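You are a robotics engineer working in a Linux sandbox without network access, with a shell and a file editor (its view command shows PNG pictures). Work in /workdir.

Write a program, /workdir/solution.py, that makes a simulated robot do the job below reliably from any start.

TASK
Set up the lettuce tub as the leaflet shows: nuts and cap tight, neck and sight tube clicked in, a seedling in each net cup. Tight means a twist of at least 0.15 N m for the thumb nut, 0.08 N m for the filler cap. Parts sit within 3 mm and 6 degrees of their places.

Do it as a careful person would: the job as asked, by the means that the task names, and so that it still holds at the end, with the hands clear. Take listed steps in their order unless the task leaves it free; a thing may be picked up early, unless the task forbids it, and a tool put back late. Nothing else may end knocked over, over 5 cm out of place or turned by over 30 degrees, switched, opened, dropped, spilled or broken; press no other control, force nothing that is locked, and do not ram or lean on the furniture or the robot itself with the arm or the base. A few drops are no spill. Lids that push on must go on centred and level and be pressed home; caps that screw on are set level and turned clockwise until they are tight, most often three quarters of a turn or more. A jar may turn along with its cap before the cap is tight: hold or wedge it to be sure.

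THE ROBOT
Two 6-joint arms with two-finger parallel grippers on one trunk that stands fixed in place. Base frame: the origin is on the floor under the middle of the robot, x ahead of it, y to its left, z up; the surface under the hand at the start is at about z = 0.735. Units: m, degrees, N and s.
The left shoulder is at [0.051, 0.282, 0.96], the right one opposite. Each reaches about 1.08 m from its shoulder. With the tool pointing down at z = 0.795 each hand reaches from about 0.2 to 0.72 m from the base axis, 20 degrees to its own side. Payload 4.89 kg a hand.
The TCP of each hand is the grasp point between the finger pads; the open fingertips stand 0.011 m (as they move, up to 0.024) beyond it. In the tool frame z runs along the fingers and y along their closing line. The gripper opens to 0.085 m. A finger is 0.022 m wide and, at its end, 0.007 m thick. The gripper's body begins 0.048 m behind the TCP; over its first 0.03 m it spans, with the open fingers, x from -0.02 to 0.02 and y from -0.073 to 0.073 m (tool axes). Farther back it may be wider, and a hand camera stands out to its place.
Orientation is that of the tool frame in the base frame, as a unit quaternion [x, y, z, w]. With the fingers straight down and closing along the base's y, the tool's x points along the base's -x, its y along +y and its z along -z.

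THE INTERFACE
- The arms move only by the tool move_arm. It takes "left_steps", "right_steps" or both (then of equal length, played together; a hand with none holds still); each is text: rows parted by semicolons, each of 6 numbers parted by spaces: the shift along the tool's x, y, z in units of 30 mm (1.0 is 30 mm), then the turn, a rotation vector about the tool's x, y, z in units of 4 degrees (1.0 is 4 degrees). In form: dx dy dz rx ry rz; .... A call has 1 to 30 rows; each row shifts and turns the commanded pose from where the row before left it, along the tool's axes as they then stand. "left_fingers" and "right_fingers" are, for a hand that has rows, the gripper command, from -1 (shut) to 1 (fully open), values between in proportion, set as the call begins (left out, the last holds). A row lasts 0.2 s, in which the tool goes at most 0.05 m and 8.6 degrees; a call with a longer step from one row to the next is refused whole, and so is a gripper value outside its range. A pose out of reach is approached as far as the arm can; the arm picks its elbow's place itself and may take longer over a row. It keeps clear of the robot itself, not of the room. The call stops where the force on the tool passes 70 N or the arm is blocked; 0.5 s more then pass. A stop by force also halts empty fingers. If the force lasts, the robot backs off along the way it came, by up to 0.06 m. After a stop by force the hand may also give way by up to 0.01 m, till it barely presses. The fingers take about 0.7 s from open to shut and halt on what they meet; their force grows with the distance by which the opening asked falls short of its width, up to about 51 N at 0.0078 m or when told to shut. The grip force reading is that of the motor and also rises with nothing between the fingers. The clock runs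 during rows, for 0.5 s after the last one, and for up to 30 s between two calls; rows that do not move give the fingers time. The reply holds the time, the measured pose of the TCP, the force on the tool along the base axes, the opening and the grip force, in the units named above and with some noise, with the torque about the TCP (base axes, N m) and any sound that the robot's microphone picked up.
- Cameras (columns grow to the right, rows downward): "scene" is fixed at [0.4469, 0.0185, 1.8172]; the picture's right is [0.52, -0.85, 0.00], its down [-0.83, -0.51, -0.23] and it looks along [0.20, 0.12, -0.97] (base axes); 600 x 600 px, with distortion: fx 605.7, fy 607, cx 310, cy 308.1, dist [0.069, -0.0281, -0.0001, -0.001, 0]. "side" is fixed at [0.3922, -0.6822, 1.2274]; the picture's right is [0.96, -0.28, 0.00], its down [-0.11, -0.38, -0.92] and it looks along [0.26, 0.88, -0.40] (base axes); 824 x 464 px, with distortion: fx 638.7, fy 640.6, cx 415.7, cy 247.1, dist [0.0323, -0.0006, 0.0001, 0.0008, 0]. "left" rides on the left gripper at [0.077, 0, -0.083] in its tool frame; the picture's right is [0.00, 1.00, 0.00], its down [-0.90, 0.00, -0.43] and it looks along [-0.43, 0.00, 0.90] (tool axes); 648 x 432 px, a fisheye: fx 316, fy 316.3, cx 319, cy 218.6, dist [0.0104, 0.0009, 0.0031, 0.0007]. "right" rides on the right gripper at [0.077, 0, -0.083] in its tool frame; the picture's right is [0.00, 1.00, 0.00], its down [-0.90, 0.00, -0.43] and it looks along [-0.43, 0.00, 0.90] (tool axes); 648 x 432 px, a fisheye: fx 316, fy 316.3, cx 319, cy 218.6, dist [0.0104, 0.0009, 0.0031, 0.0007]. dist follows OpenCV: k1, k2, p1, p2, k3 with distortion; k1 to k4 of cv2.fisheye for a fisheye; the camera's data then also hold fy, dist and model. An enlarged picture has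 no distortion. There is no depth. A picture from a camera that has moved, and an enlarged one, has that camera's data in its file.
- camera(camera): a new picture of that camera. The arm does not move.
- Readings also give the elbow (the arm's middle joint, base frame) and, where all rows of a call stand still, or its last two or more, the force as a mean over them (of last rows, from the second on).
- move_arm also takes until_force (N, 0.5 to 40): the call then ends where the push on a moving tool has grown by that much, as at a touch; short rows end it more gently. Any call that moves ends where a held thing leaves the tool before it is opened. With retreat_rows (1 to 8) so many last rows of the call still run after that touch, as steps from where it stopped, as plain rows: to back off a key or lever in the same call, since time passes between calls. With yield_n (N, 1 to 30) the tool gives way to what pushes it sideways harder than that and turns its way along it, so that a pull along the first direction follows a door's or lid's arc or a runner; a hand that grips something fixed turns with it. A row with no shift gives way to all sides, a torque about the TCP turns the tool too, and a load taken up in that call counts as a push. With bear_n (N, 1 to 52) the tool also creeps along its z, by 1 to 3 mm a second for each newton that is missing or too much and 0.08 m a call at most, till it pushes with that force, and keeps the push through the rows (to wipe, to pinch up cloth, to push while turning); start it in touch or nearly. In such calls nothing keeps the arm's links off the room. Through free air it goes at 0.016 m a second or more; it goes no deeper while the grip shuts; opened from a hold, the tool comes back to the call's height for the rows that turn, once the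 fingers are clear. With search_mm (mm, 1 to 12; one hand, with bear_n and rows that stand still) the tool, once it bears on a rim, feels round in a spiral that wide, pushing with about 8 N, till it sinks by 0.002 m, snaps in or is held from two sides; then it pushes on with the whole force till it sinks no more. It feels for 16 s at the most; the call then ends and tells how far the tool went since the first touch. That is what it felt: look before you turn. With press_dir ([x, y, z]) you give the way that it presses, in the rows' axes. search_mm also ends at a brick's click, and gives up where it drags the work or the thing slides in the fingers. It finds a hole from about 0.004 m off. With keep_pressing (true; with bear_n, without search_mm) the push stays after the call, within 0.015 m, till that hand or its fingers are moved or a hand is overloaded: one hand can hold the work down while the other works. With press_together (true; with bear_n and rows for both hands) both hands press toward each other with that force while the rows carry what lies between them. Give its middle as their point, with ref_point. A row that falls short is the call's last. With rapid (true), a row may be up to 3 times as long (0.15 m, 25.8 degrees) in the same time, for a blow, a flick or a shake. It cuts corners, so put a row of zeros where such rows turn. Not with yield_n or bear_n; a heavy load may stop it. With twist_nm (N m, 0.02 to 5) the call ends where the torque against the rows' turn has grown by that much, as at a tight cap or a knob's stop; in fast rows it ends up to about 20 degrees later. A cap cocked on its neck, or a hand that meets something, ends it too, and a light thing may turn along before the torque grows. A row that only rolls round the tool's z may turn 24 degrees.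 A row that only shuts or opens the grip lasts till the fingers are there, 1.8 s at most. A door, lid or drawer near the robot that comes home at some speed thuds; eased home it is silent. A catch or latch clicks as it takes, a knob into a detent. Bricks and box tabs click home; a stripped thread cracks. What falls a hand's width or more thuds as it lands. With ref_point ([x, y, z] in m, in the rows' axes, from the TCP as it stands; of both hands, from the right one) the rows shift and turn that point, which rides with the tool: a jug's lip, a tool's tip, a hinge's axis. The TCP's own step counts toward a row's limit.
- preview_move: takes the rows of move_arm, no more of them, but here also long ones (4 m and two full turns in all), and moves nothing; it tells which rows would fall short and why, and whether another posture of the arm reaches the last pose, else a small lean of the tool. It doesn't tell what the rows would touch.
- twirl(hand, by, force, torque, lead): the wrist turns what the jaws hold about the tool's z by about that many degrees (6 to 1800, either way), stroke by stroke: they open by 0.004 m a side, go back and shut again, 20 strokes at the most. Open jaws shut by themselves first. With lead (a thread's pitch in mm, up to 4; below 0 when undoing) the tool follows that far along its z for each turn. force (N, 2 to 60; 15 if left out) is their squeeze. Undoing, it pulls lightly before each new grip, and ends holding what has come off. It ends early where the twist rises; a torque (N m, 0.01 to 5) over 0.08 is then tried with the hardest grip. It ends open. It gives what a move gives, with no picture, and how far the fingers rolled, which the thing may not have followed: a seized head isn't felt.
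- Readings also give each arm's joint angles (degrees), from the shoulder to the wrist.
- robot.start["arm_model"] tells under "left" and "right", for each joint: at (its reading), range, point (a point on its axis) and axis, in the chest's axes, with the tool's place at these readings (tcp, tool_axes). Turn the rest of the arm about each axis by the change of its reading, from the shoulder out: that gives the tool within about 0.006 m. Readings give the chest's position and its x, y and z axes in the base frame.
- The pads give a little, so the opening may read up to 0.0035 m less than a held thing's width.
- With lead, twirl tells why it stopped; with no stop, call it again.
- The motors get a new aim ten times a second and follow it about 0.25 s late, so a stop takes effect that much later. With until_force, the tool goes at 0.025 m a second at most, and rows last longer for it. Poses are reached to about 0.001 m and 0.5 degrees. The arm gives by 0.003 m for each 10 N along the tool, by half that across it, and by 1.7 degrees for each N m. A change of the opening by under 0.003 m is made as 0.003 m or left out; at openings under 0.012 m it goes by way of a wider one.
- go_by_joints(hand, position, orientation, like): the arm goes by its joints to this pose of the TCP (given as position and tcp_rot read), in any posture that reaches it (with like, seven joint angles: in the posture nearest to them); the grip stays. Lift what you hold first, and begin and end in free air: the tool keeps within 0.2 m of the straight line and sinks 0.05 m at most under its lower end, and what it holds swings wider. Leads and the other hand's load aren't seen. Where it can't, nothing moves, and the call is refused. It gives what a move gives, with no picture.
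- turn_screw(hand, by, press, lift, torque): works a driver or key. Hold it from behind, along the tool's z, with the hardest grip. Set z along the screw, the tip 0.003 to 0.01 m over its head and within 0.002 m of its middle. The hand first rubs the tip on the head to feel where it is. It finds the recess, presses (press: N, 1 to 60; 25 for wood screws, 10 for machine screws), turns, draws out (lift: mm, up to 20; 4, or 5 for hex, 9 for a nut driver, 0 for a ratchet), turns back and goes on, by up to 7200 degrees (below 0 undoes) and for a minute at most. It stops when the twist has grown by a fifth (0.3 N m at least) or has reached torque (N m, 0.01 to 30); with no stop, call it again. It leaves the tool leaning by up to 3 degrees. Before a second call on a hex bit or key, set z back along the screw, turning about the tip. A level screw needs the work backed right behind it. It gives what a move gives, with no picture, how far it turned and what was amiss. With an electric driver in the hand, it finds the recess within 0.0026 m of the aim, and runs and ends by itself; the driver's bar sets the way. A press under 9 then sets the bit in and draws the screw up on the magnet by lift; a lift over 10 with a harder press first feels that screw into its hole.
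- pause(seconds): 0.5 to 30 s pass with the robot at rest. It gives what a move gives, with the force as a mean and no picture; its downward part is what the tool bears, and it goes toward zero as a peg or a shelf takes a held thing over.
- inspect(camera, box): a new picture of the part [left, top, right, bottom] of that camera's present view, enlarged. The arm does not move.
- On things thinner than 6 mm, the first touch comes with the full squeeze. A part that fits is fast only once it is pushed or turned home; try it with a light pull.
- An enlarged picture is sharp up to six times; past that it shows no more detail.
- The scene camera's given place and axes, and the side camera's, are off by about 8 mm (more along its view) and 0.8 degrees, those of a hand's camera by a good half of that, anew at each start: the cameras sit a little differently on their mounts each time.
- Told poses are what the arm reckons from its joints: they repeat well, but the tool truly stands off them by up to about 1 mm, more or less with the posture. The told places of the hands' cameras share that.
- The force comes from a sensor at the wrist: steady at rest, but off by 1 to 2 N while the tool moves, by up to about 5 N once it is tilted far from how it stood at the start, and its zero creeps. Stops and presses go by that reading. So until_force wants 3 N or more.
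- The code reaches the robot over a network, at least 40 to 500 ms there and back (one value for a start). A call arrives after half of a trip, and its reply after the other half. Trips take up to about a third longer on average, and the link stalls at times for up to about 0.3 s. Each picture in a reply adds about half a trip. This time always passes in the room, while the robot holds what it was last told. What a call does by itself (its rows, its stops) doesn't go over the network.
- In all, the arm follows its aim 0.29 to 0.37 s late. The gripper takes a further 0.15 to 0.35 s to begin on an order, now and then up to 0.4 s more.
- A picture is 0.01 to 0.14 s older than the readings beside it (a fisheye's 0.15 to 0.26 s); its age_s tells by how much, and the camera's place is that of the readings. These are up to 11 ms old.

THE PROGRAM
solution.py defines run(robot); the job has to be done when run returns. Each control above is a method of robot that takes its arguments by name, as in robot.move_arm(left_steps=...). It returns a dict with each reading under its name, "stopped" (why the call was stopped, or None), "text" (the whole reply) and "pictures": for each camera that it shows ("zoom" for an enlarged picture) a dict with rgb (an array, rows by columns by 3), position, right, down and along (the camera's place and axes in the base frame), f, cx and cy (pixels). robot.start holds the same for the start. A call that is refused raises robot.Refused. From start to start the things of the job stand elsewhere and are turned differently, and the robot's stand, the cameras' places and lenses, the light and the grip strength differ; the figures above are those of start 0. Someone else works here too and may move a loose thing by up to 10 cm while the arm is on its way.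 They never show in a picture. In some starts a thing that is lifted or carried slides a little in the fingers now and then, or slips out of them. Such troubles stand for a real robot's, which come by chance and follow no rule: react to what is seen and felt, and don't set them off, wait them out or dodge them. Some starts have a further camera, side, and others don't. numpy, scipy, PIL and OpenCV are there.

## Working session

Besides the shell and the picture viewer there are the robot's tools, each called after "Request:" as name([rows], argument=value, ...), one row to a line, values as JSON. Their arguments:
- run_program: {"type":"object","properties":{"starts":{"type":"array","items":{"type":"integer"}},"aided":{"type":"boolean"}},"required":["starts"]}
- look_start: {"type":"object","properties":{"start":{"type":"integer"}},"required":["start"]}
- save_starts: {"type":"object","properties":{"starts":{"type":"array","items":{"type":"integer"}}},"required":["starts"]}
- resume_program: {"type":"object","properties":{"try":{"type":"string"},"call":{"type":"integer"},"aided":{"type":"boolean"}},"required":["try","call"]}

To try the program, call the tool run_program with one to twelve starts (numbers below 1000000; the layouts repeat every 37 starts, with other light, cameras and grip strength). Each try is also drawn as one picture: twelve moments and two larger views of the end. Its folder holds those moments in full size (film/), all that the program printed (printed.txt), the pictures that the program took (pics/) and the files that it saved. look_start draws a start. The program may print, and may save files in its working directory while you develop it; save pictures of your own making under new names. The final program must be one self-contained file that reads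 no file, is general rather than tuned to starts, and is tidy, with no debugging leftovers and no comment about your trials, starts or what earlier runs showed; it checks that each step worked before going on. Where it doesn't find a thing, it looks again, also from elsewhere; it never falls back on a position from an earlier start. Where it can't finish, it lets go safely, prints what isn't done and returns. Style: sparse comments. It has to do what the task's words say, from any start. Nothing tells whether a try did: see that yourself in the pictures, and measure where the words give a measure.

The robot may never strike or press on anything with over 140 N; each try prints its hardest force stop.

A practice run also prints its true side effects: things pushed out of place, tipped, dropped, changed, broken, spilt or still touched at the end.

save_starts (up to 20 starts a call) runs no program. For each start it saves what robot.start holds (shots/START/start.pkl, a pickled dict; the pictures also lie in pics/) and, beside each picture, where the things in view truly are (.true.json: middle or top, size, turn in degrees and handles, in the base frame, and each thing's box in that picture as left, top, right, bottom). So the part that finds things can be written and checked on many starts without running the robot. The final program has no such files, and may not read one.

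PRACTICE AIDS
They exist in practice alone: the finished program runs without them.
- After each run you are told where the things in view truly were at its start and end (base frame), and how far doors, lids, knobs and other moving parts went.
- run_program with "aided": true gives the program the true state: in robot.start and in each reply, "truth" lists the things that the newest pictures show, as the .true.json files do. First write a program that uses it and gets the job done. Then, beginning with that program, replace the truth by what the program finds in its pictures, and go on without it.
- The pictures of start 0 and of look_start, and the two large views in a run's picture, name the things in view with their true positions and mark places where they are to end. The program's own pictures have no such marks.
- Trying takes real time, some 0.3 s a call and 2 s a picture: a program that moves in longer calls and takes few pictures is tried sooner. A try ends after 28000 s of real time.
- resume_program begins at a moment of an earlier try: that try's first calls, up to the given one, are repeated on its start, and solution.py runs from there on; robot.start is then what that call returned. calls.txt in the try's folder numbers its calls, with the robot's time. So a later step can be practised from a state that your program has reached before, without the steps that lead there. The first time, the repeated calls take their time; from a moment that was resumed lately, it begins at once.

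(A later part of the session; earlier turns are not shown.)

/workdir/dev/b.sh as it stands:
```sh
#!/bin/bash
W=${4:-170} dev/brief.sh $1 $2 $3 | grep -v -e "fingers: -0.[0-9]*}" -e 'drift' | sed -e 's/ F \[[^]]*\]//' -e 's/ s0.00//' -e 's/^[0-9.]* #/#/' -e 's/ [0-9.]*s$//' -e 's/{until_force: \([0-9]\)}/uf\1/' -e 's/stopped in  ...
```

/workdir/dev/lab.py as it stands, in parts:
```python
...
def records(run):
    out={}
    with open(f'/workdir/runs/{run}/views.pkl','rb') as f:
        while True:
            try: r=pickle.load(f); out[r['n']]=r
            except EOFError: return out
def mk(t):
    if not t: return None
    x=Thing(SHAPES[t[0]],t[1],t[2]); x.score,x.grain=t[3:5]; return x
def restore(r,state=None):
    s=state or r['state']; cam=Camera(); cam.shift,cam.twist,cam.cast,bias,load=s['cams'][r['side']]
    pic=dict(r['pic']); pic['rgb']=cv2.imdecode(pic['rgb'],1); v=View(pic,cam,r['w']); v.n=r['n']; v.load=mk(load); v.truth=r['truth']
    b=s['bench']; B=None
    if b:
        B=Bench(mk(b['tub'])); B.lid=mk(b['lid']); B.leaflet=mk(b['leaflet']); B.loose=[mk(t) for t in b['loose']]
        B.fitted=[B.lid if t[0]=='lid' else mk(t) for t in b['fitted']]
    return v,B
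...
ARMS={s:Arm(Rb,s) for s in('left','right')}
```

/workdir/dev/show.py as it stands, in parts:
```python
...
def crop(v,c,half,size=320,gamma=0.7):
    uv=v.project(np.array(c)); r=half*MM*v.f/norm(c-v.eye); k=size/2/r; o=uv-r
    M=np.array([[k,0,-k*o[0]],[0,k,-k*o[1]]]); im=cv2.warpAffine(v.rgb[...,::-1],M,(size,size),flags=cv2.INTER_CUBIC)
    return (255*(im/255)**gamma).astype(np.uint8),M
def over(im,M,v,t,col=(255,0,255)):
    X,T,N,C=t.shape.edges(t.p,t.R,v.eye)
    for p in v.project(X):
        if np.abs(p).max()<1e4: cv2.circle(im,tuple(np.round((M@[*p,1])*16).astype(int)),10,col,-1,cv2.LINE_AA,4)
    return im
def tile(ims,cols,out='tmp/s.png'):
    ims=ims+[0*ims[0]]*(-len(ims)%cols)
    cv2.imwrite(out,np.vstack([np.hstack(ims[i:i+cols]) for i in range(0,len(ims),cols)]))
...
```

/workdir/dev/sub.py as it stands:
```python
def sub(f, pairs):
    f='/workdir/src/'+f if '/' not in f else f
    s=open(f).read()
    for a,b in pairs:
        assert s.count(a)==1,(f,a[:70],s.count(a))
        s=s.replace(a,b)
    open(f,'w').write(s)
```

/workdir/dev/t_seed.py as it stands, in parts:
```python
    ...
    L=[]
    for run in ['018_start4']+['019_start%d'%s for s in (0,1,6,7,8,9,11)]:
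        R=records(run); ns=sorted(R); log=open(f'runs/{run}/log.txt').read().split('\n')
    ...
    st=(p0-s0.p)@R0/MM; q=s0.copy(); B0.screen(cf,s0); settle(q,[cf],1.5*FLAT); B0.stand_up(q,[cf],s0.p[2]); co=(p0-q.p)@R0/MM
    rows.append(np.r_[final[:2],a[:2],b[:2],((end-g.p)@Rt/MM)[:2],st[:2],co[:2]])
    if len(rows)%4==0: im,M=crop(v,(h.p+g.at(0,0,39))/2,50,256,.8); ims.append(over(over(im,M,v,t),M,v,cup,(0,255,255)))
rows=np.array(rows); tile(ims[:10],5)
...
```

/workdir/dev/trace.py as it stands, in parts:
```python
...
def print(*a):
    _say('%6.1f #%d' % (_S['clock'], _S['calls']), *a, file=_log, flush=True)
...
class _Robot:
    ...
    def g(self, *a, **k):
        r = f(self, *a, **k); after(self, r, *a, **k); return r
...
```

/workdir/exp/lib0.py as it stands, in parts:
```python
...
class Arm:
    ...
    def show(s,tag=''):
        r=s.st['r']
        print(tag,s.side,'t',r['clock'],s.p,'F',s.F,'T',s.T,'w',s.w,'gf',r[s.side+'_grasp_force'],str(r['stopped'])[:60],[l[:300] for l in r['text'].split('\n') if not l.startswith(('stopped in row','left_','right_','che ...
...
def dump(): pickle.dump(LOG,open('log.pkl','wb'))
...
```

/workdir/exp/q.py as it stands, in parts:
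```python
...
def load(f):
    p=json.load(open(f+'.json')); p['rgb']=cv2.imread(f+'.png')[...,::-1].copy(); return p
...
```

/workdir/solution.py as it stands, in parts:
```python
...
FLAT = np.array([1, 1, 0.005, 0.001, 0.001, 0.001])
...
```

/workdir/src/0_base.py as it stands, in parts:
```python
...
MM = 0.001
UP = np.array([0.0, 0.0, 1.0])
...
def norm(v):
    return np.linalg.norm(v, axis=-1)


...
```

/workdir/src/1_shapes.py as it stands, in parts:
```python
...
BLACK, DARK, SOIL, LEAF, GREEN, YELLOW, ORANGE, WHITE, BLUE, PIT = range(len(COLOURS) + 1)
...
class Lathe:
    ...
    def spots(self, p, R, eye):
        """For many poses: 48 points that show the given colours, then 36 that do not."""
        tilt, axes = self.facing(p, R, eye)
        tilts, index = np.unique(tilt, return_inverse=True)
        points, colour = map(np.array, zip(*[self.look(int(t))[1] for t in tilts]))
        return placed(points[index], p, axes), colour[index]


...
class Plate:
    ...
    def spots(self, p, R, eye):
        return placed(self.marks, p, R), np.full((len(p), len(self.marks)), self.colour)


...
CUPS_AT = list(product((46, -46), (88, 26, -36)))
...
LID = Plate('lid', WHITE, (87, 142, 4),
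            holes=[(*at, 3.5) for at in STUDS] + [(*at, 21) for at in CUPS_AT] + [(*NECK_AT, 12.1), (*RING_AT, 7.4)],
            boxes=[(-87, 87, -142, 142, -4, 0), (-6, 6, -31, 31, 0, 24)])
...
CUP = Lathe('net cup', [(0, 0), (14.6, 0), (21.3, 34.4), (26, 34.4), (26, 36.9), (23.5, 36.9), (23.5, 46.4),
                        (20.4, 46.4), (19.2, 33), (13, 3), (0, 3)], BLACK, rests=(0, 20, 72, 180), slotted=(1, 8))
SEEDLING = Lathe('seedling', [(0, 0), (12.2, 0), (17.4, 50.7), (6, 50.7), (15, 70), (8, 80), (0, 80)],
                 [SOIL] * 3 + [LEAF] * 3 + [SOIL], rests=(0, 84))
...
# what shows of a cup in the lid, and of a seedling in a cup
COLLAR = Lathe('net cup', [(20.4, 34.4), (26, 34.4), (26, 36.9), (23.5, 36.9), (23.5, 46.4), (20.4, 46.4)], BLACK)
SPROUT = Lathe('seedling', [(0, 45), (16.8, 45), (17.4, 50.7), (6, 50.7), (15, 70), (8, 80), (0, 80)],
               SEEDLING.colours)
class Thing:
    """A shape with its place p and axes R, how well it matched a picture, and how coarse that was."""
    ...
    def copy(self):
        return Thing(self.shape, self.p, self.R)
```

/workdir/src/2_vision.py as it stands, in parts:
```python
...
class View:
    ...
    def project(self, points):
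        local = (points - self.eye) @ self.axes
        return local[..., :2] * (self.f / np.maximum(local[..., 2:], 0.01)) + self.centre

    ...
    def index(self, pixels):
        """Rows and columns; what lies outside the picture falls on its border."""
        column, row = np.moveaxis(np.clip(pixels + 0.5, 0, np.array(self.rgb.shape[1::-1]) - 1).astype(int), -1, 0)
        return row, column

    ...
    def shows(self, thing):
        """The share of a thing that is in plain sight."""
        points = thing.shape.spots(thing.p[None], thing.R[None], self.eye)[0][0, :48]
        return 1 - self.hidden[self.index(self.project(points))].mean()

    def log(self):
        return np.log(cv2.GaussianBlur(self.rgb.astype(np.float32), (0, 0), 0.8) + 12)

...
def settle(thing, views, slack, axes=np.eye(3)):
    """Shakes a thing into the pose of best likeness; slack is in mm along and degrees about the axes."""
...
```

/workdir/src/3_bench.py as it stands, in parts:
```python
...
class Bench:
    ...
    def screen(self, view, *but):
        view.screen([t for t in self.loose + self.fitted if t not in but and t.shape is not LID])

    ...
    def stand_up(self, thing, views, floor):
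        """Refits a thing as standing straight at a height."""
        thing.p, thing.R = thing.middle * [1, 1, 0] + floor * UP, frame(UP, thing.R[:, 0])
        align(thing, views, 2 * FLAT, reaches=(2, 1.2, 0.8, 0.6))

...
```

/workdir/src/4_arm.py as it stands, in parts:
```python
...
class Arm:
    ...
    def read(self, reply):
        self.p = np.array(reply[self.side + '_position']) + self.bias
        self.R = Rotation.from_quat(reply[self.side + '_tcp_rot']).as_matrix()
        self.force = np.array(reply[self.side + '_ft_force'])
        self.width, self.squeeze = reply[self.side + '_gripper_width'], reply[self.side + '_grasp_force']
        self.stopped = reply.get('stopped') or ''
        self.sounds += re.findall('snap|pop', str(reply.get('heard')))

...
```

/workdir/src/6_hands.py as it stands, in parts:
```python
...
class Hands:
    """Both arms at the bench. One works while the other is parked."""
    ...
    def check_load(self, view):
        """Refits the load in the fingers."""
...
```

```bash
cd /workdir && f(){ sed -e 's/^ *//' -e "s/'//g" -e 's/  */ /g' -e 's/stopped in row [0-9]* ([a-z]* hand)://' | cut -c1-220; }; grep -A14 '#270 move' runs/019_start5/log.txt | grep -v -e ' view ' -e adjusted | f; for s in 018_start4 019_start{0,1,6,7,8,11}; do echo == $s; grep -B1 -A0 "'lead': 2" runs/$s/log.txt | f | cut -c1-200; done; grep -h -e pop runs/01[5-7]*/log.txt | f | head
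```

```text
#270 move r 5 {until_force: 4} [ 52. -99.8 52.4] F [-0. -0. 1.] w34.7 g31.1 
#271 move r 3 [ 51.6 -100.6 51.3] F [-0. -0. 1.] w34.7 g31.2 
#272 move r 3 [ 51.8 -100.4 52.6] F [ 1. -1. 0.] w34.7 g31.0 
#273 move r 3 [ 51.1 -99.4 52.3] F [ 1. -0. 1.] w34.7 g30.6 
#274 move r 12 {until_force: 4} [ 51.2 -99.7 49.5] F [ 1. -1. 1.] w34.7 g30.8  the force on the tool changed by as much as 
#275 move r 8 {bear_n: 8, search_mm: 4} [ 54.1 -101.7 44.1] F [5. 1. 7.] w34.7 g31.3 the right tool went since the first touch: [0.0026, -0.0023, -0.0054] HEARD pop
#276 move r 1 {fingers: -0.34} [ 54. -101.8 44.1] F [4. 1. 7.] w34.7 g31.0 
#277 move r 8 {bear_n: 50} [ 54.4 -101.8 28.5] F [-0. -2. 47.] w34.3 g31.3 
#278 twir r 1 {by: 1800, lead: 2, force: 20, torque: 0.13} [ 54.3 -102.1 28.9] F [ 1. -0. 1.] w52.4 g0.1 the twist at the wrist rose to the torque asked for fingers rolled: 0.0 strokes: 2 HEARD snap
#279 twir r 1 {by: -1800, lead: -2, force: 20} [ 53.9 -100.7 30.8] F [ 2. -3. 1.] w35.7 g39.7 it has come off its thread and is still held fingers rolled: -161.0 strokes: 3 HEARD pop
#280 move r 1 {fingers: -0.34} [ 53.9 -100.6 30.6] F [ 2. -3. 2.] w35.7 g39.8 
906.0 #280 Trying again: the filler cap did not run down its thread.
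#281 move r 8 [ 53.4 -100.1 69.6] F [ 1. -1. -0.] w35.7 g39.3 
#282 move r 29 [-204. 120.5 -20.9] F [ 0. -1. 1.] w35.7 g39.9 
== 018_start4
#275 move r 12 {until_force: 4} [ 52.6 -100.9 43.8] F [ 1. -0. -0.] w34.3 g29.1  the force on the tool changed by as much as 
#276 twir r 1 {by: 1800, lead: 2, force: 20, torque: 0.13} [ 51.2 -101.2 38.6] F [ 0. 0. -1.] w51.2 g0.0 fingers rolled: 1040.0 strokes: 7
#277 twir r 1 {by: 1800, lead: 2, force: 20, torque: 0.13} [ 51.2 -101.4 38.7] F [ 1. 0. -1.] w50.8 g0.0 the twist at the wrist rose to the torque asked for fingers rolled: 28.0 strokes: 2
== 019_start0
#412 move l 12 {until_force: 4} [ 53.7 -100.2 44.3] F [ 0. -0. 1.] w34.8 g30.4  the force on the tool changed by as much as w
#413 twir l 1 {by: 1800, lead: 2, force: 20, torque: 0.13} [ 52.8 -99.1 37.7] F [ 0. -0. 0.] w51.6 g0.1 fingers rolled: 1050.0 strokes: 7
#414 twir l 1 {by: 1800, lead: 2, force: 20, torque: 0.13} [ 53.2 -99.2 37.7] F [ 0. -0. -0.] w51.6 g0.1 the twist at the wrist rose to the torque asked for fingers rolled: 18.0 strokes: 2
== 019_start1
#374 move r 12 {until_force: 4} [ 54.2 -101.3 45.2] F [-0. -0. 0.] w34.8 g30.5  the force on the tool changed by as much as 
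#375 twir r 1 {by: 1800, lead: 2, force: 20, torque: 0.13} [ 54.5 -100.9 38.4] F [-0. -0. -0.] w51.7 g0.1 fingers rolled: 1060.0 strokes: 7
#376 twir r 1 {by: 1800, lead: 2, force: 20, torque: 0.13} [ 54.5 -101.1 38.5] F [-0. 0. -1.] w51.7 g0.0 the twist at the wrist rose to the torque asked for fingers rolled: 9.0 strokes: 2
== 019_start6
#285 move l 12 {until_force: 4} [ 53. -100.5 44. ] F [1. 0. 0.] w34.8 g38.6  the force on the tool changed by as much as w
#286 twir l 1 {by: 1800, lead: 2, force: 20, torque: 0.13} [ 53.1 -100.5 38.5] F [ 1. 0. -1.] w51.6 g0.0 fingers rolled: 1050.0 strokes: 7
#287 twir l 1 {by: 1800, lead: 2, force: 20, torque: 0.13} [ 53. -100.7 38.9] F [ 2. 1. -0.] w51.6 g0.1 the twist at the wrist rose to the torque asked for fingers rolled: 18.0 strokes: 2
== 019_start7
#362 move l 12 {until_force: 4} [ 52.9 -101.9 44.4] F [0. 0. 1.] w34.8 g30.3  the force on the tool changed by as much as 
#363 twir l 1 {by: 1800, lead: 2, force: 20, torque: 0.13} [ 52.3 -101.1 38.2] F [1. 0. 0.] w51.6 g0.1 fingers rolled: 1050.0 strokes: 7
#364 twir l 1 {by: 1800, lead: 2, force: 20, torque: 0.13} [ 52.1 -101. 38.3] F [0. 1. 0.] w51.6 g0.1 the twist at the wrist rose to the torque asked for fingers rolled: 19.0 strokes: 2
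== 019_start8
#279 move r 12 {until_force: 4} [ 53.1 -101.3 44. ] F [-1. -0. 0.] w34.7 g23.1  the force on the tool changed by as much as 
#280 twir r 1 {by: 1800, lead: 2, force: 20, torque: 0.13} [ 53.2 -101. 36.9] F [-1. -0. -0.] w51.5 g0.0 fingers rolled: 1050.0 strokes: 7
#281 twir r 1 {by: 1800, lead: 2, force: 20, torque: 0.13} [ 53. -100.7 37.2] F [-1. -0. 0.] w51.5 g0.1 the twist at the wrist rose to the torque asked for fingers rolled: 18.0 strokes: 2
== 019_start11
#234 move r 12 {until_force: 4} [ 51.7 -96.3 44.8] F [ 1. -1. 0.] w34.8 g24.8  the force on the tool changed by as much as
#235 twir r 1 {by: 1800, lead: 2, force: 20, torque: 0.13} [ 51.5 -96.5 38.9] F [ 1. -1. 0.] w51.2 g0.1 fingers rolled: 1060.0 strokes: 7
#236 twir r 1 {by: 1800, lead: 2, force: 20, torque: 0.13} [ 51.4 -96.5 39.3] F [ 1. -1. -1.] w51.2 g0.1 the twist at the wrist rose to the torque asked for fingers rolled: 8.0 strokes: 2
```

```bash
cd /workdir && cat runs/01[89]*/log.txt | grep -o "HEARD.*" | sort | uniq -c; cat > dev/t_loadstat.py <<'E'
import re,glob,sys,numpy as np
np.set_printoptions(precision=1,suppress=True,linewidth=170)
D={}
for f in sorted(sum([glob.glob('runs/%s*/log.txt'%a) for a in sys.argv[1:]],[])):
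    for l in open(f):
        m=re.search(r'#(\d+) load (\w+)@\[([^\]]*)\] t(\d+) s([-\d.]+) \[([^\]]*)\] \[([^\]]*)\] shows ([\d.]+) view (\d+)',l)
        if m: D.setdefault(m[2],[]).append((f[5:-8],int(m[9]),float(m[5]),np.array((m[6]+' '+m[7]).split(),float),int(m[4])))
for k,L in D.items():
    a=np.array([x[3] for x in L]); s=np.array([x[2] for x in L]); med=np.median(a,0)
    print(k,len(L),'med',med,'mad',1.48*np.median(abs(a-med),0),'score p5/50',np.percentile(s,[5,50]).round(2).tolist())
    out=[x for x in L if np.abs((x[3]-med)[:3]).max()>2.5 or np.abs((x[3]-med)[3:]).max()>8 or x[2]<0.4]
    for x in out[:7]: print('    ',x[0],x[1],x[2],x[3],'t',x[4])
E
python3 dev/t_loadstat.py 018 019; cat dev/t_chk.py dev/t_load.py | head -60
```

```text
      3 HEARD 'pop'
     21 HEARD 'snap'
      1 HEARD 'thud'
float 13 med [  0.6  -0.3   0.4   0.1 -12.2  -0. ] mad [2.7 0.3 1.4 0.2 3.6 0.1] score p5/50 [0.5, 0.7]
     018_start4 22 0.69 [  4.7  -0.2   3.    0.1 -22.1  -0.1] t 22
     019_start0 22 0.68 [  6.3   0.1   2.6  -0.1 -22.6  -0. ] t 22
     019_start11 22 0.67 [ 0.6 -0.4 -0.1  0.1 -3.7 -0.1] t 4
     019_start3 22 0.72 [ -3.1  -1.1  -0.8   0.6 -11.    0. ] t 11
     019_start6 25 0.25 [-1.5 -0.3  1.4 -0.1 -0.8 -0.1] t 1
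     019_start6 29 0.71 [  4.9  -0.3   2.5   0.  -19.1  -0.1] t 19
     019_start7 22 0.68 [  6.2  -0.1   3.   -0.2 -22.4   0.3] t 23
lid 12 med [-0.   0.2  0.1 -0.1 -0.   0.3] mad [0.3 0.1 0.2 0.1 0.3 0.2] score p5/50 [0.65, 0.67]
nut 37 med [-2.6 -0.   2.3  0.   1.   0. ] mad [1.1 0.3 1.6 0.1 2.1 0.1] score p5/50 [0.58, 0.75]
     019_start0 56 0.47 [-0.4  0.1 -1.2 -0.  -3.3  0. ] t 3
     019_start0 60 0.69 [-1.3  0.1  1.9 -0.  12.3  0.1] t 13
     019_start10 57 0.58 [-0.8  0.  -0.7  0.2 -0.1  0.1] t 0
     019_start5 45 0.65 [ 0.1  0.2  0.6 -0.   2.5  0. ] t 3
     019_start7 34 0.71 [-2.2 -0.   1.9 -0.1 13.7  0. ] t 14
     019_start8 43 0.73 [-2.1 -0.3  3.7 -0.  19.2  0. ] t 19
     019_start9 33 0.68 [-3.6 -0.1  3.2 -0.1 14.5  0. ] t 15
tube 87 med [ 0.1  0.2 -0.7  0.   1.3  0.1] mad [0.4 0.1 0.7 0.1 0.7 0.1] score p5/50 [0.49, 0.76]
     019_start0 79 0.37 [-0.5 -0.   0.3  0.  -0.  -0.1] t 0
     019_start0 83 0.5 [ 1.9  0.1  2.  -0.2 -8.7 -0.1] t 9
     019_start1 107 0.57 [ 1.1 -0.2  2.9  0.1 -7.2  0.1] t 7
     019_start3 272 0.31 [ 1.  -0.  -3.  -0.1 11.9  0.1] t 12
     019_start5 64 0.38 [ 0.7  0.1 -0.6 -0.1 -1.   0. ] t 1
     019_start8 52 0.5 [-0.5 -0.   1.9 -0.2 -0.7  0.1] t 1
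neck 72 med [-0.9  0.3  0.8  0.   0.6  0. ] mad [0.6 0.1 1.  0.1 0.8 0.1] score p5/50 [0.76, 0.84]
     019_start3 373 0.76 [  0.8  -0.1  -2.5   0.  -12.5   0. ] t 12
     019_start6 75 0.77 [ 1.1 -0.3 -3.  -0.1  1.  -0.1] t 1
cap 60 med [0.3 0.  0.1 0.  0.4 0. ] mad [0.5 0.2 1.3 0.1 0.6 0.1] score p5/50 [0.81, 0.9]
     019_start0 93 0.88 [ 1.2 -0.2 -2.5  0.   9.7  0.1] t 100
     019_start5 79 0.52 [-6.3 -0.1 -4.2  0.   0.3 -0. ] t 1
     019_start5 88 0.61 [-4.6 -0.3 -1.5 -0.1 -4.5  0.1] t 4
     019_start5 128 0.86 [ 1.4  0.3 -3.1 -0.   8.7 -0.1] t 99
     019_start5 136 0.9 [ 1.6 -0.  -2.4 -0.2  3.2  0. ] t 93
     019_start5 144 0.88 [ 1.3  0.  -2.8 -0.1  4.1 -0.2] t 94
     019_start5 156 0.88 [ 1.4  0.2 -2.3 -0.1  8.8 -0. ] t 99
cup 50 med [-1.   0.1  1.4  0.   0.1  0. ] mad [0.4 0.3 0.4 0.1 0.4 0.1] score p5/50 [0.71, 0.8]
seedling 63 med [-1.9  0.   1.8  0.1  1.  -0. ] mad [1.  0.3 1.4 0.2 0.5 0.1] score p5/50 [0.55, 0.74]
     019_start1 157 0.73 [-5.8  0.  -1.2 -0.1 -2.2  0. ] t 2
     019_start1 183 0.58 [-3.2 -0.2  1.2  0.  15.4 -0. ] t 15
     019_start1 195 0.57 [-3.   0.   0.7 -0.1 15.9 -0. ] t 16
     019_start6 140 0.47 [ -2.4  -1.4   0.9   0.3 -15.4  -0.1] t 15
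     019_start8 116 0.75 [-6.5  0.9 -0.3  0.2 11.5 -0.1] t 11
     019_start8 135 0.77 [-1.9  0.9  4.7 -0.4  1.3  0.1] t 1
     019_start9 141 0.74 [-3.1  0.2  4.8  0.2  1.9 -0.2] t 2
exec(open('dev/show.py').read().split("if __name__")[0])
L=pickle.load(open('tmp/loads.pkl','rb')); out={}
for c in L:
    if c['shape'].split()[-1] not in sys.argv[1:]: continue
    v,B=restore(c['r']); a=ARMS['left']; a.p,a.R,a.load=v.tool_p,v.tool_R,v.load
    if a.held.tilt>3: continue
    h=Hands.__new__(Hands); h.arm=a; t=h.check_load(v); d=t.middle-a.held.middle; s=unit(t.middle-v.eye); d=d-s*dot(d,s)
    out.setdefault(c['shape'],[]).append('%s%.0f/%.1f/%.2f'%('T%d:'%c['T'] if c['T'] and c['T']>2 else '',t.tilt,norm(d)/MM,t.score))
for k,v in out.items(): print(k,*v)
# held pose as believed vs truth; prints only the notable ones
exec(open('dev/show.py').read().split("if __name__")[0])
NAMES={'float':'level float','thumb nut':'thumb nut','net cup':'net cup','seedling':'lettuce seedling','lid':'holed tub lid'}
L=[]
for run in sys.argv[1:]:
    R=records(run); n_ok=0; cnt={}
    for n,r in R.items():
        ld=r['state']['cams'][r['side']][4]
        if not ld: continue
        cnt[ld[0]]=cnt.get(ld[0],0)+1
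        if cnt[ld[0]]>8: continue
        v,B=restore(r); h=v.load.carried_by(v.tool_p,v.tool_R); e=t=None
        if h.shape.name in NAMES and r['truth']:
            mid=h.at(0,0,{'seedling':42,'lid':10}.get(h.shape.name,h.shape.height/2/MM if h.shape is not LID else 0))
            t=min([t for t in r['truth'] if t['name']==NAMES[h.shape.name]],key=lambda t:norm(t['centre']-mid),default=None)
            if t:
                e=(t['centre']-mid)@v.tool_R/MM
                if norm(e)>3.2 or abs(t['tilt']-h.tilt)>3.5: print('%s:%d'%(run[9:],n),h.shape.name.split()[-1],e.round(0),'t%.0f/T%d'%(h.tilt,t['tilt']),end=' | ')
        L.append(dict(run=run,r=r,shape=h.shape.name,e=e,T=t and t['tilt']))
pickle.dump(L,open('tmp/loads.pkl','wb')); print(len(L))
```

```bash
cd /workdir && python3 - <<'E'
s=open('dev/t_seed.py').read()
s=s.replace("    rows.append(np.r_[final[:2],a[:2],b[:2],((end-g.p)@Rt/MM)[:2],st[:2],co[:2]])","""    for e in (e1,e2): B0.screen(e,s0)
    j=q.copy(); B0.stand_up(j,[e1,e2,cf],s0.p[2]); jo=(p0-j.p)@R0/MM
    rows.append(np.r_[final[:2],a[:2],b[:2],((end-g.p)@Rt/MM)[:2],st[:2],co[:2],jo[:2],e1.camera.shift[0]==cf.camera.shift[0]])""")
s+="""
np.save('tmp/seedrows.npy',rows); print('same arm',rows[:,-1].mean())
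for k in (0,1):
    f=rows[:,k]-rows[:,4+k]
    for name,d in (('as is',0),('study',rows[:,10+k]-rows[:,8+k]),('joint',rows[:,10+k]-rows[:,12+k])): print(k,name,(f-d).mean().round(2),(f-d).std().round(2))
    print(k,'inhand',(f-rows[:,2+k]).mean().round(2),(f-rows[:,2+k]).std().round(2))
"""
open('dev/t_seed.py','w').write(s)
E
python3 dev/t_seed.py
```

```text
cols: final, inhand, end-collar, end-goal, truth-study, truth-confirm
mean [ 0.53 -0.19 -0.36  0.05  0.23  0.    0.16  0.08  0.14 -0.04  0.94 -0.1   0.49 -0.03  0.98]
std  [1.04 0.75 0.66 0.29 0.93 0.65 1.12 1.04 0.69 0.72 0.71 0.72 0.74 0.73 0.15]
corr [np.float64(0.11), np.float64(0.66), np.float64(0.19), np.float64(-0.11), np.float64(-0.28)] resid 0.65 0.86 only collar 0.82
corr [np.float64(0.46), np.float64(0.49), np.float64(0.2), np.float64(0.1), np.float64(0.13)] resid -0.24 0.61 only collar 0.71
same arm 0.9767441860465116
0 as is 0.3 0.82
0 study -0.5 0.97
0 joint -0.16 0.84
0 inhand 0.65 0.86
1 as is -0.19 0.71
1 study -0.14 0.78
1 joint -0.13 0.74
1 inhand -0.24 0.61
```

```bash
cd /workdir && f(){ sed -e 's/^ *//' -e "s/'//g" -e 's/  */ /g' -e 's/stopped in row [0-9]* ([a-z]* hand)://' | cut -c1-170; }; grep -B16 -m1 'no free way' runs/019_start1/log.txt | grep -v -e adjusted | f;  grep -B14 -m1 'no free way' runs/019_start9/log.txt | grep -v -e adjusted | f
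```

```text
#591 move l 9 {fingers: 1.0} [163.9 119.4 118.4] F [-1. -0. 1.] w85.1 g0.1 
#592 view 169 bias [0.96 0.08 0.13] [-0.06 -0. 0.02]
1589.3 #592 examine seedling@[168.4 107.6 -71. ] t0 s0.85 -> seedling@[168.4 107.6 -71. ] t0 s0.85 [168, 169]
1589.3 #592 plan seedling@[168.4 107.6 -71. ] t0 s0.85 0 -> left lean 0 width 34 open 48 cost 3.7 seedling@[-44.4 87.5 -22. ] t0 s0.00 0.4s
#593 move l 5 {fingers: 0.12} [167.6 106.8 52.3] F [-1. 0. 1.] w47.1 g0.1 
#594 view 170 bias [0.78 0.07 0.19] [-0.08 -0.07 -0.02]
1592.5 #594 confirm seedling@[169.6 106.3 -71. ] t0 s0.74 [ 1.19 -1.26 -0. ] shows 1.00
#595 move l 3 [170.2 106.2 52.6] F [-1. -0. 1.] w47.1 g0.0 
#596 move l 3 [169. 106.2 52.7] F [-1. -0. 1.] w47.1 g0.1 
#597 move l 3 [170.3 106.2 52.1] F [-1. -0. 1.] w47.1 g0.0 
#598 move l 16 {until_force: 5} [170.1 106.2 -2.4] F [-1. -0. 1.] w47.1 g0.1 
#599 move l 1 {fingers: -0.14} [170.1 106.3 -2.3] F [-1. 0. 1.] w37.2 g0.0 
#600 move l 1 {fingers: -0.24} [170.1 106.3 -2.2] F [-1. 0. 2.] w32.9 g0.1 
#601 move l 4 [170.1 106.6 22. ] F [-0. 0. 0.] w32.9 g0.8 
1606.6 #601 Trying again: there is no free way for the hand.
1510.0 #554 plan seedling@[ 169.4 -174.9 -71. ] t0 s0.88 0 -> left lean -20 width 34 open 48 cost 4.3 seedling@[-45.4 26. -22. ] t0 s0.00 0.2s
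#555 move l 10 {fingers: 0.12} [ 168.5 -168.1 51.2] F [-0. 0. 1.] w47.2 g0.1 
#556 view 155 bias [0.94 0.24 0.11] [-0.04 -0.07 -0.13]
1513.6 #556 confirm seedling@[ 170. -176.5 -71. ] t0 s0.78 [ 0.61 -1.59 -0. ] shows 1.00
#557 move l 3 [ 169.4 -169.8 51.4] F [-0. 0. 0.] w47.2 g0.1 
#558 move l 16 {until_force: 5} [ 169.3 -169.8 -3.1] F [-0. -0. 1.] w47.2 g0.0 
#559 move l 3 [ 169.4 -169.7 -4.1] F [-0. 0. 1.] w47.2 g0.0 
#560 move l 3 [ 168.2 -169.5 -4.4] F [-1. 1. 1.] w47.2 g0.0 
#561 move l 3 [ 169.3 -169.9 -4.5] F [-1. 1. 0.] w47.2 g0.0 
#562 move l 1 {fingers: -0.14} [ 169.6 -168.8 -4.1] F [-0. 0. 1.] w37.2 g0.1 
#563 move l 1 {fingers: -0.24} [ 169.6 -168.8 -4. ] F [-0. 1. 1.] w32.8 g1.6 
#564 move l 4 [ 169.4 -169. 21.5] F [-1. 0. 1.] w32.8 g1.0 
1529.3 #564 Trying again: there is no free way for the hand.
```

```bash
cd /workdir && cat > dev/t_post.py <<'E'
exec(open('dev/show.py').read().split("if __name__")[0])
if not __import__('os').path.exists('tmp/posts.pkl'):
    L=[]
    for run in ['018_start4']+['019_start%d'%s for s in (0,1,6,7,8,9,11)]:
        R=records(run); ns=sorted(R)
        for n in ns[:-1]:
            a,b=R[n]['state']['bench'],R[n+1]['state']['bench']
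            if a and b and len(b['fitted'])>len(a['fitted']): L.append(dict(run=run,r=R[n],goal=b['fitted'][-1]))
    pickle.dump(L,open('tmp/posts.pkl','wb'))
L=pickle.load(open('tmp/posts.pkl','rb')); ims=[]; out=[]
for c in L:
    g=mk(c['goal'])
    if g.shape is not CUP: continue
    v,B=restore(c['r']); v.screen([]); t=Thing(COLLAR,g.p,g.R); settle(t,[v],1.5*FLAT)
    pts,col=COLLAR.spots(t.p[None],t.R[None],v.eye); ix=v.index(v.project(pts[0])); e=v.evidence[BLACK][ix]/255; d=v.evidence[DARK][ix]/255
    out.append((t.score,e[:48].mean(),e[48:].mean(),d[:48].mean(),d[48:].mean(),v.shows(t),c,v,t))
out.sort(key=lambda o:o[0])
for o in out[:6]+out[-2:]:
    print(np.round(o[:6],2)); v,t=o[7:]; im,M=crop(v,t.middle+20*MM*UP,40,200,.8); ims.append(im)
tile(ims,8)
E
python3 dev/t_post.py
```

```text
[0.39 0.99 0.86 0.98 0.   1.  ]
[0.42 1.   0.83 0.94 0.   1.  ]
[0.48 0.97 0.71 0.94 0.   1.  ]
[0.51 0.99 0.69 0.9  0.02 1.  ]
[0.52 1.   0.69 0.95 0.   1.  ]
[0.55 0.98 0.61 0.96 0.   1.  ]
[0.95 1.   0.07 0.95 0.   1.  ]
[0.95 0.98 0.04 0.94 0.   1.  ]
```

```bash
cd /workdir && python3 - <<'E'
exec(open('dev/sub.py').read())
sub('1_shapes.py',[("(23.5, 46.4), (20.4, 46.4)], BLACK)\nSPROUT","(23.5, 46.4), (20.4, 46.4)], DARK)\nSPROUT")])
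E
cat > dev/t_post.py <<'E'
exec(open('dev/show.py').read().split("if __name__")[0])
L=pickle.load(open('tmp/posts.pkl','rb')); P={}; A={}
for c in L:
    g=mk(c['goal']); v,B=restore(c['r']); v.screen([]); S={CUP:COLLAR,SEEDLING:SPROUT}.get(g.shape,g.shape)
    if S is LID: continue
    t=Thing(S,g.p,g.R); settle(t,[v],1.5*FLAT); P.setdefault(S.name,[]).append(t.score)
    if B.closed:
        for at in CUPS_AT:
            for S,z,sh in ((COLLAR,-34.4,CUP),(SPROUT,-27,SEEDLING)):
                t=Thing(S,B.lid.at(*at,z),B.lid.R)
                if any(u.shape is sh and norm(u.p-t.p)<.01 for u in B.fitted+[g]) or v.shows(t)<.45: continue
                settle(t,[v],1.5*FLAT); A.setdefault(S.name,[]).append(t.score)
for k in P: print(k,len(P[k]),np.sort(P[k])[:5],'absent',len(A.get(k,[])),np.sort(A.get(k,[0]))[-5:])
E
python3 dev/t_post.py; python3 dev/t_seed.py | tail -9 | head -6
```

```text
float 8 [0.78 0.79 0.79 0.79 0.79] absent 0 [0]
thumb nut 16 [0.55 0.58 0.64 0.64 0.65] absent 0 [0]
sight tube 8 [0.26 0.29 0.31 0.35 0.35] absent 0 [0]
filler neck 8 [1. 1. 1. 1. 1.] absent 0 [0]
filler cap 8 [0.99 1.   1.   1.   1.  ] absent 0 [0]
net cup 48 [0.9  0.9  0.95 0.96 0.97] absent 84 [0.43 0.44 0.45 0.45 0.45]
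seedling 43 [0.65 0.7  0.72 0.73 0.73] absent 140 [0.14 0.15 0.16 0.16 0.16]
same arm 0.9767441860465116
0 as is 0.27 0.82
0 study -0.53 0.98
0 joint -0.19 0.85
0 inhand 0.63 0.87
1 as is -0.21 0.7
```

```bash
cd /workdir && cat > dev/t_tmp.py <<'E'
exec(open('dev/show.py').read().split("if __name__")[0])
ims=[]
for run,ns in (('019_start1',(157,183,195)),('019_start6',(140,)),('019_start8',(116,135)),('019_start9',(141,)),('019_start3',(373,))):
    R=records(run)
    for n in ns:
        v,B=restore(R[n]); a=ARMS['left']; a.p,a.R,a.load=v.tool_p,v.tool_R,v.load; h=Hands.__new__(Hands); h.arm=a; t=h.check_load(v); m=a.held
        T=min([u for u in v.truth if 'seedling' in u['name']],key=lambda u:norm(u['centre']-m.middle),default=None)
        print(run,n,'fit tilt %.0f'%t.tilt,'score %.2f'%t.score,((t.middle-m.middle)@a.R/MM).round(1),'truth',T and (T['tilt'],((T['centre']-m.at(0,0,42))@a.R/MM).round(1)))
        im,M=crop(v,m.middle,55,240,.7); ims.append(over(im,M,v,t))
tile(ims,4)
E
python3 dev/t_tmp.py
```

```text
019_start1 157 fit tilt 2 score 0.73 [-6.1  0.1  0.3] truth (2, array([1.2, 0.5, 3.8]))
019_start1 183 fit tilt 15 score 0.57 [-3.2 -0.2  1.2] truth (1, array([-1.8, -1. ,  0.1]))
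019_start1 195 fit tilt 1 score 0.55 [-3.1  0.2  1.3] truth (1, array([-1.6, -0.6, -0.2]))
019_start6 140 fit tilt 12 score 0.47 [3.  0.9 2.5] truth (10, array([-0.5, -2.6,  5.3]))
019_start8 116 fit tilt 11 score 0.75 [-6.2  1.  -0.8] truth (2, array([ 2.6, -1.4, -0.1]))
019_start8 135 fit tilt 1 score 0.76 [-1.6  1.1  4.1] truth (2, array([-0. , -1. ,  6.4]))
019_start9 141 fit tilt 2 score 0.73 [-3.   0.2  4. ] truth (0, array([ 2.3,  0.1, -0.9]))
019_start3 373 fit tilt 12 score 0.74 [ 0.6  0.  -2.1] truth (0, array([-372. ,    5.6,  -46.2]))
```

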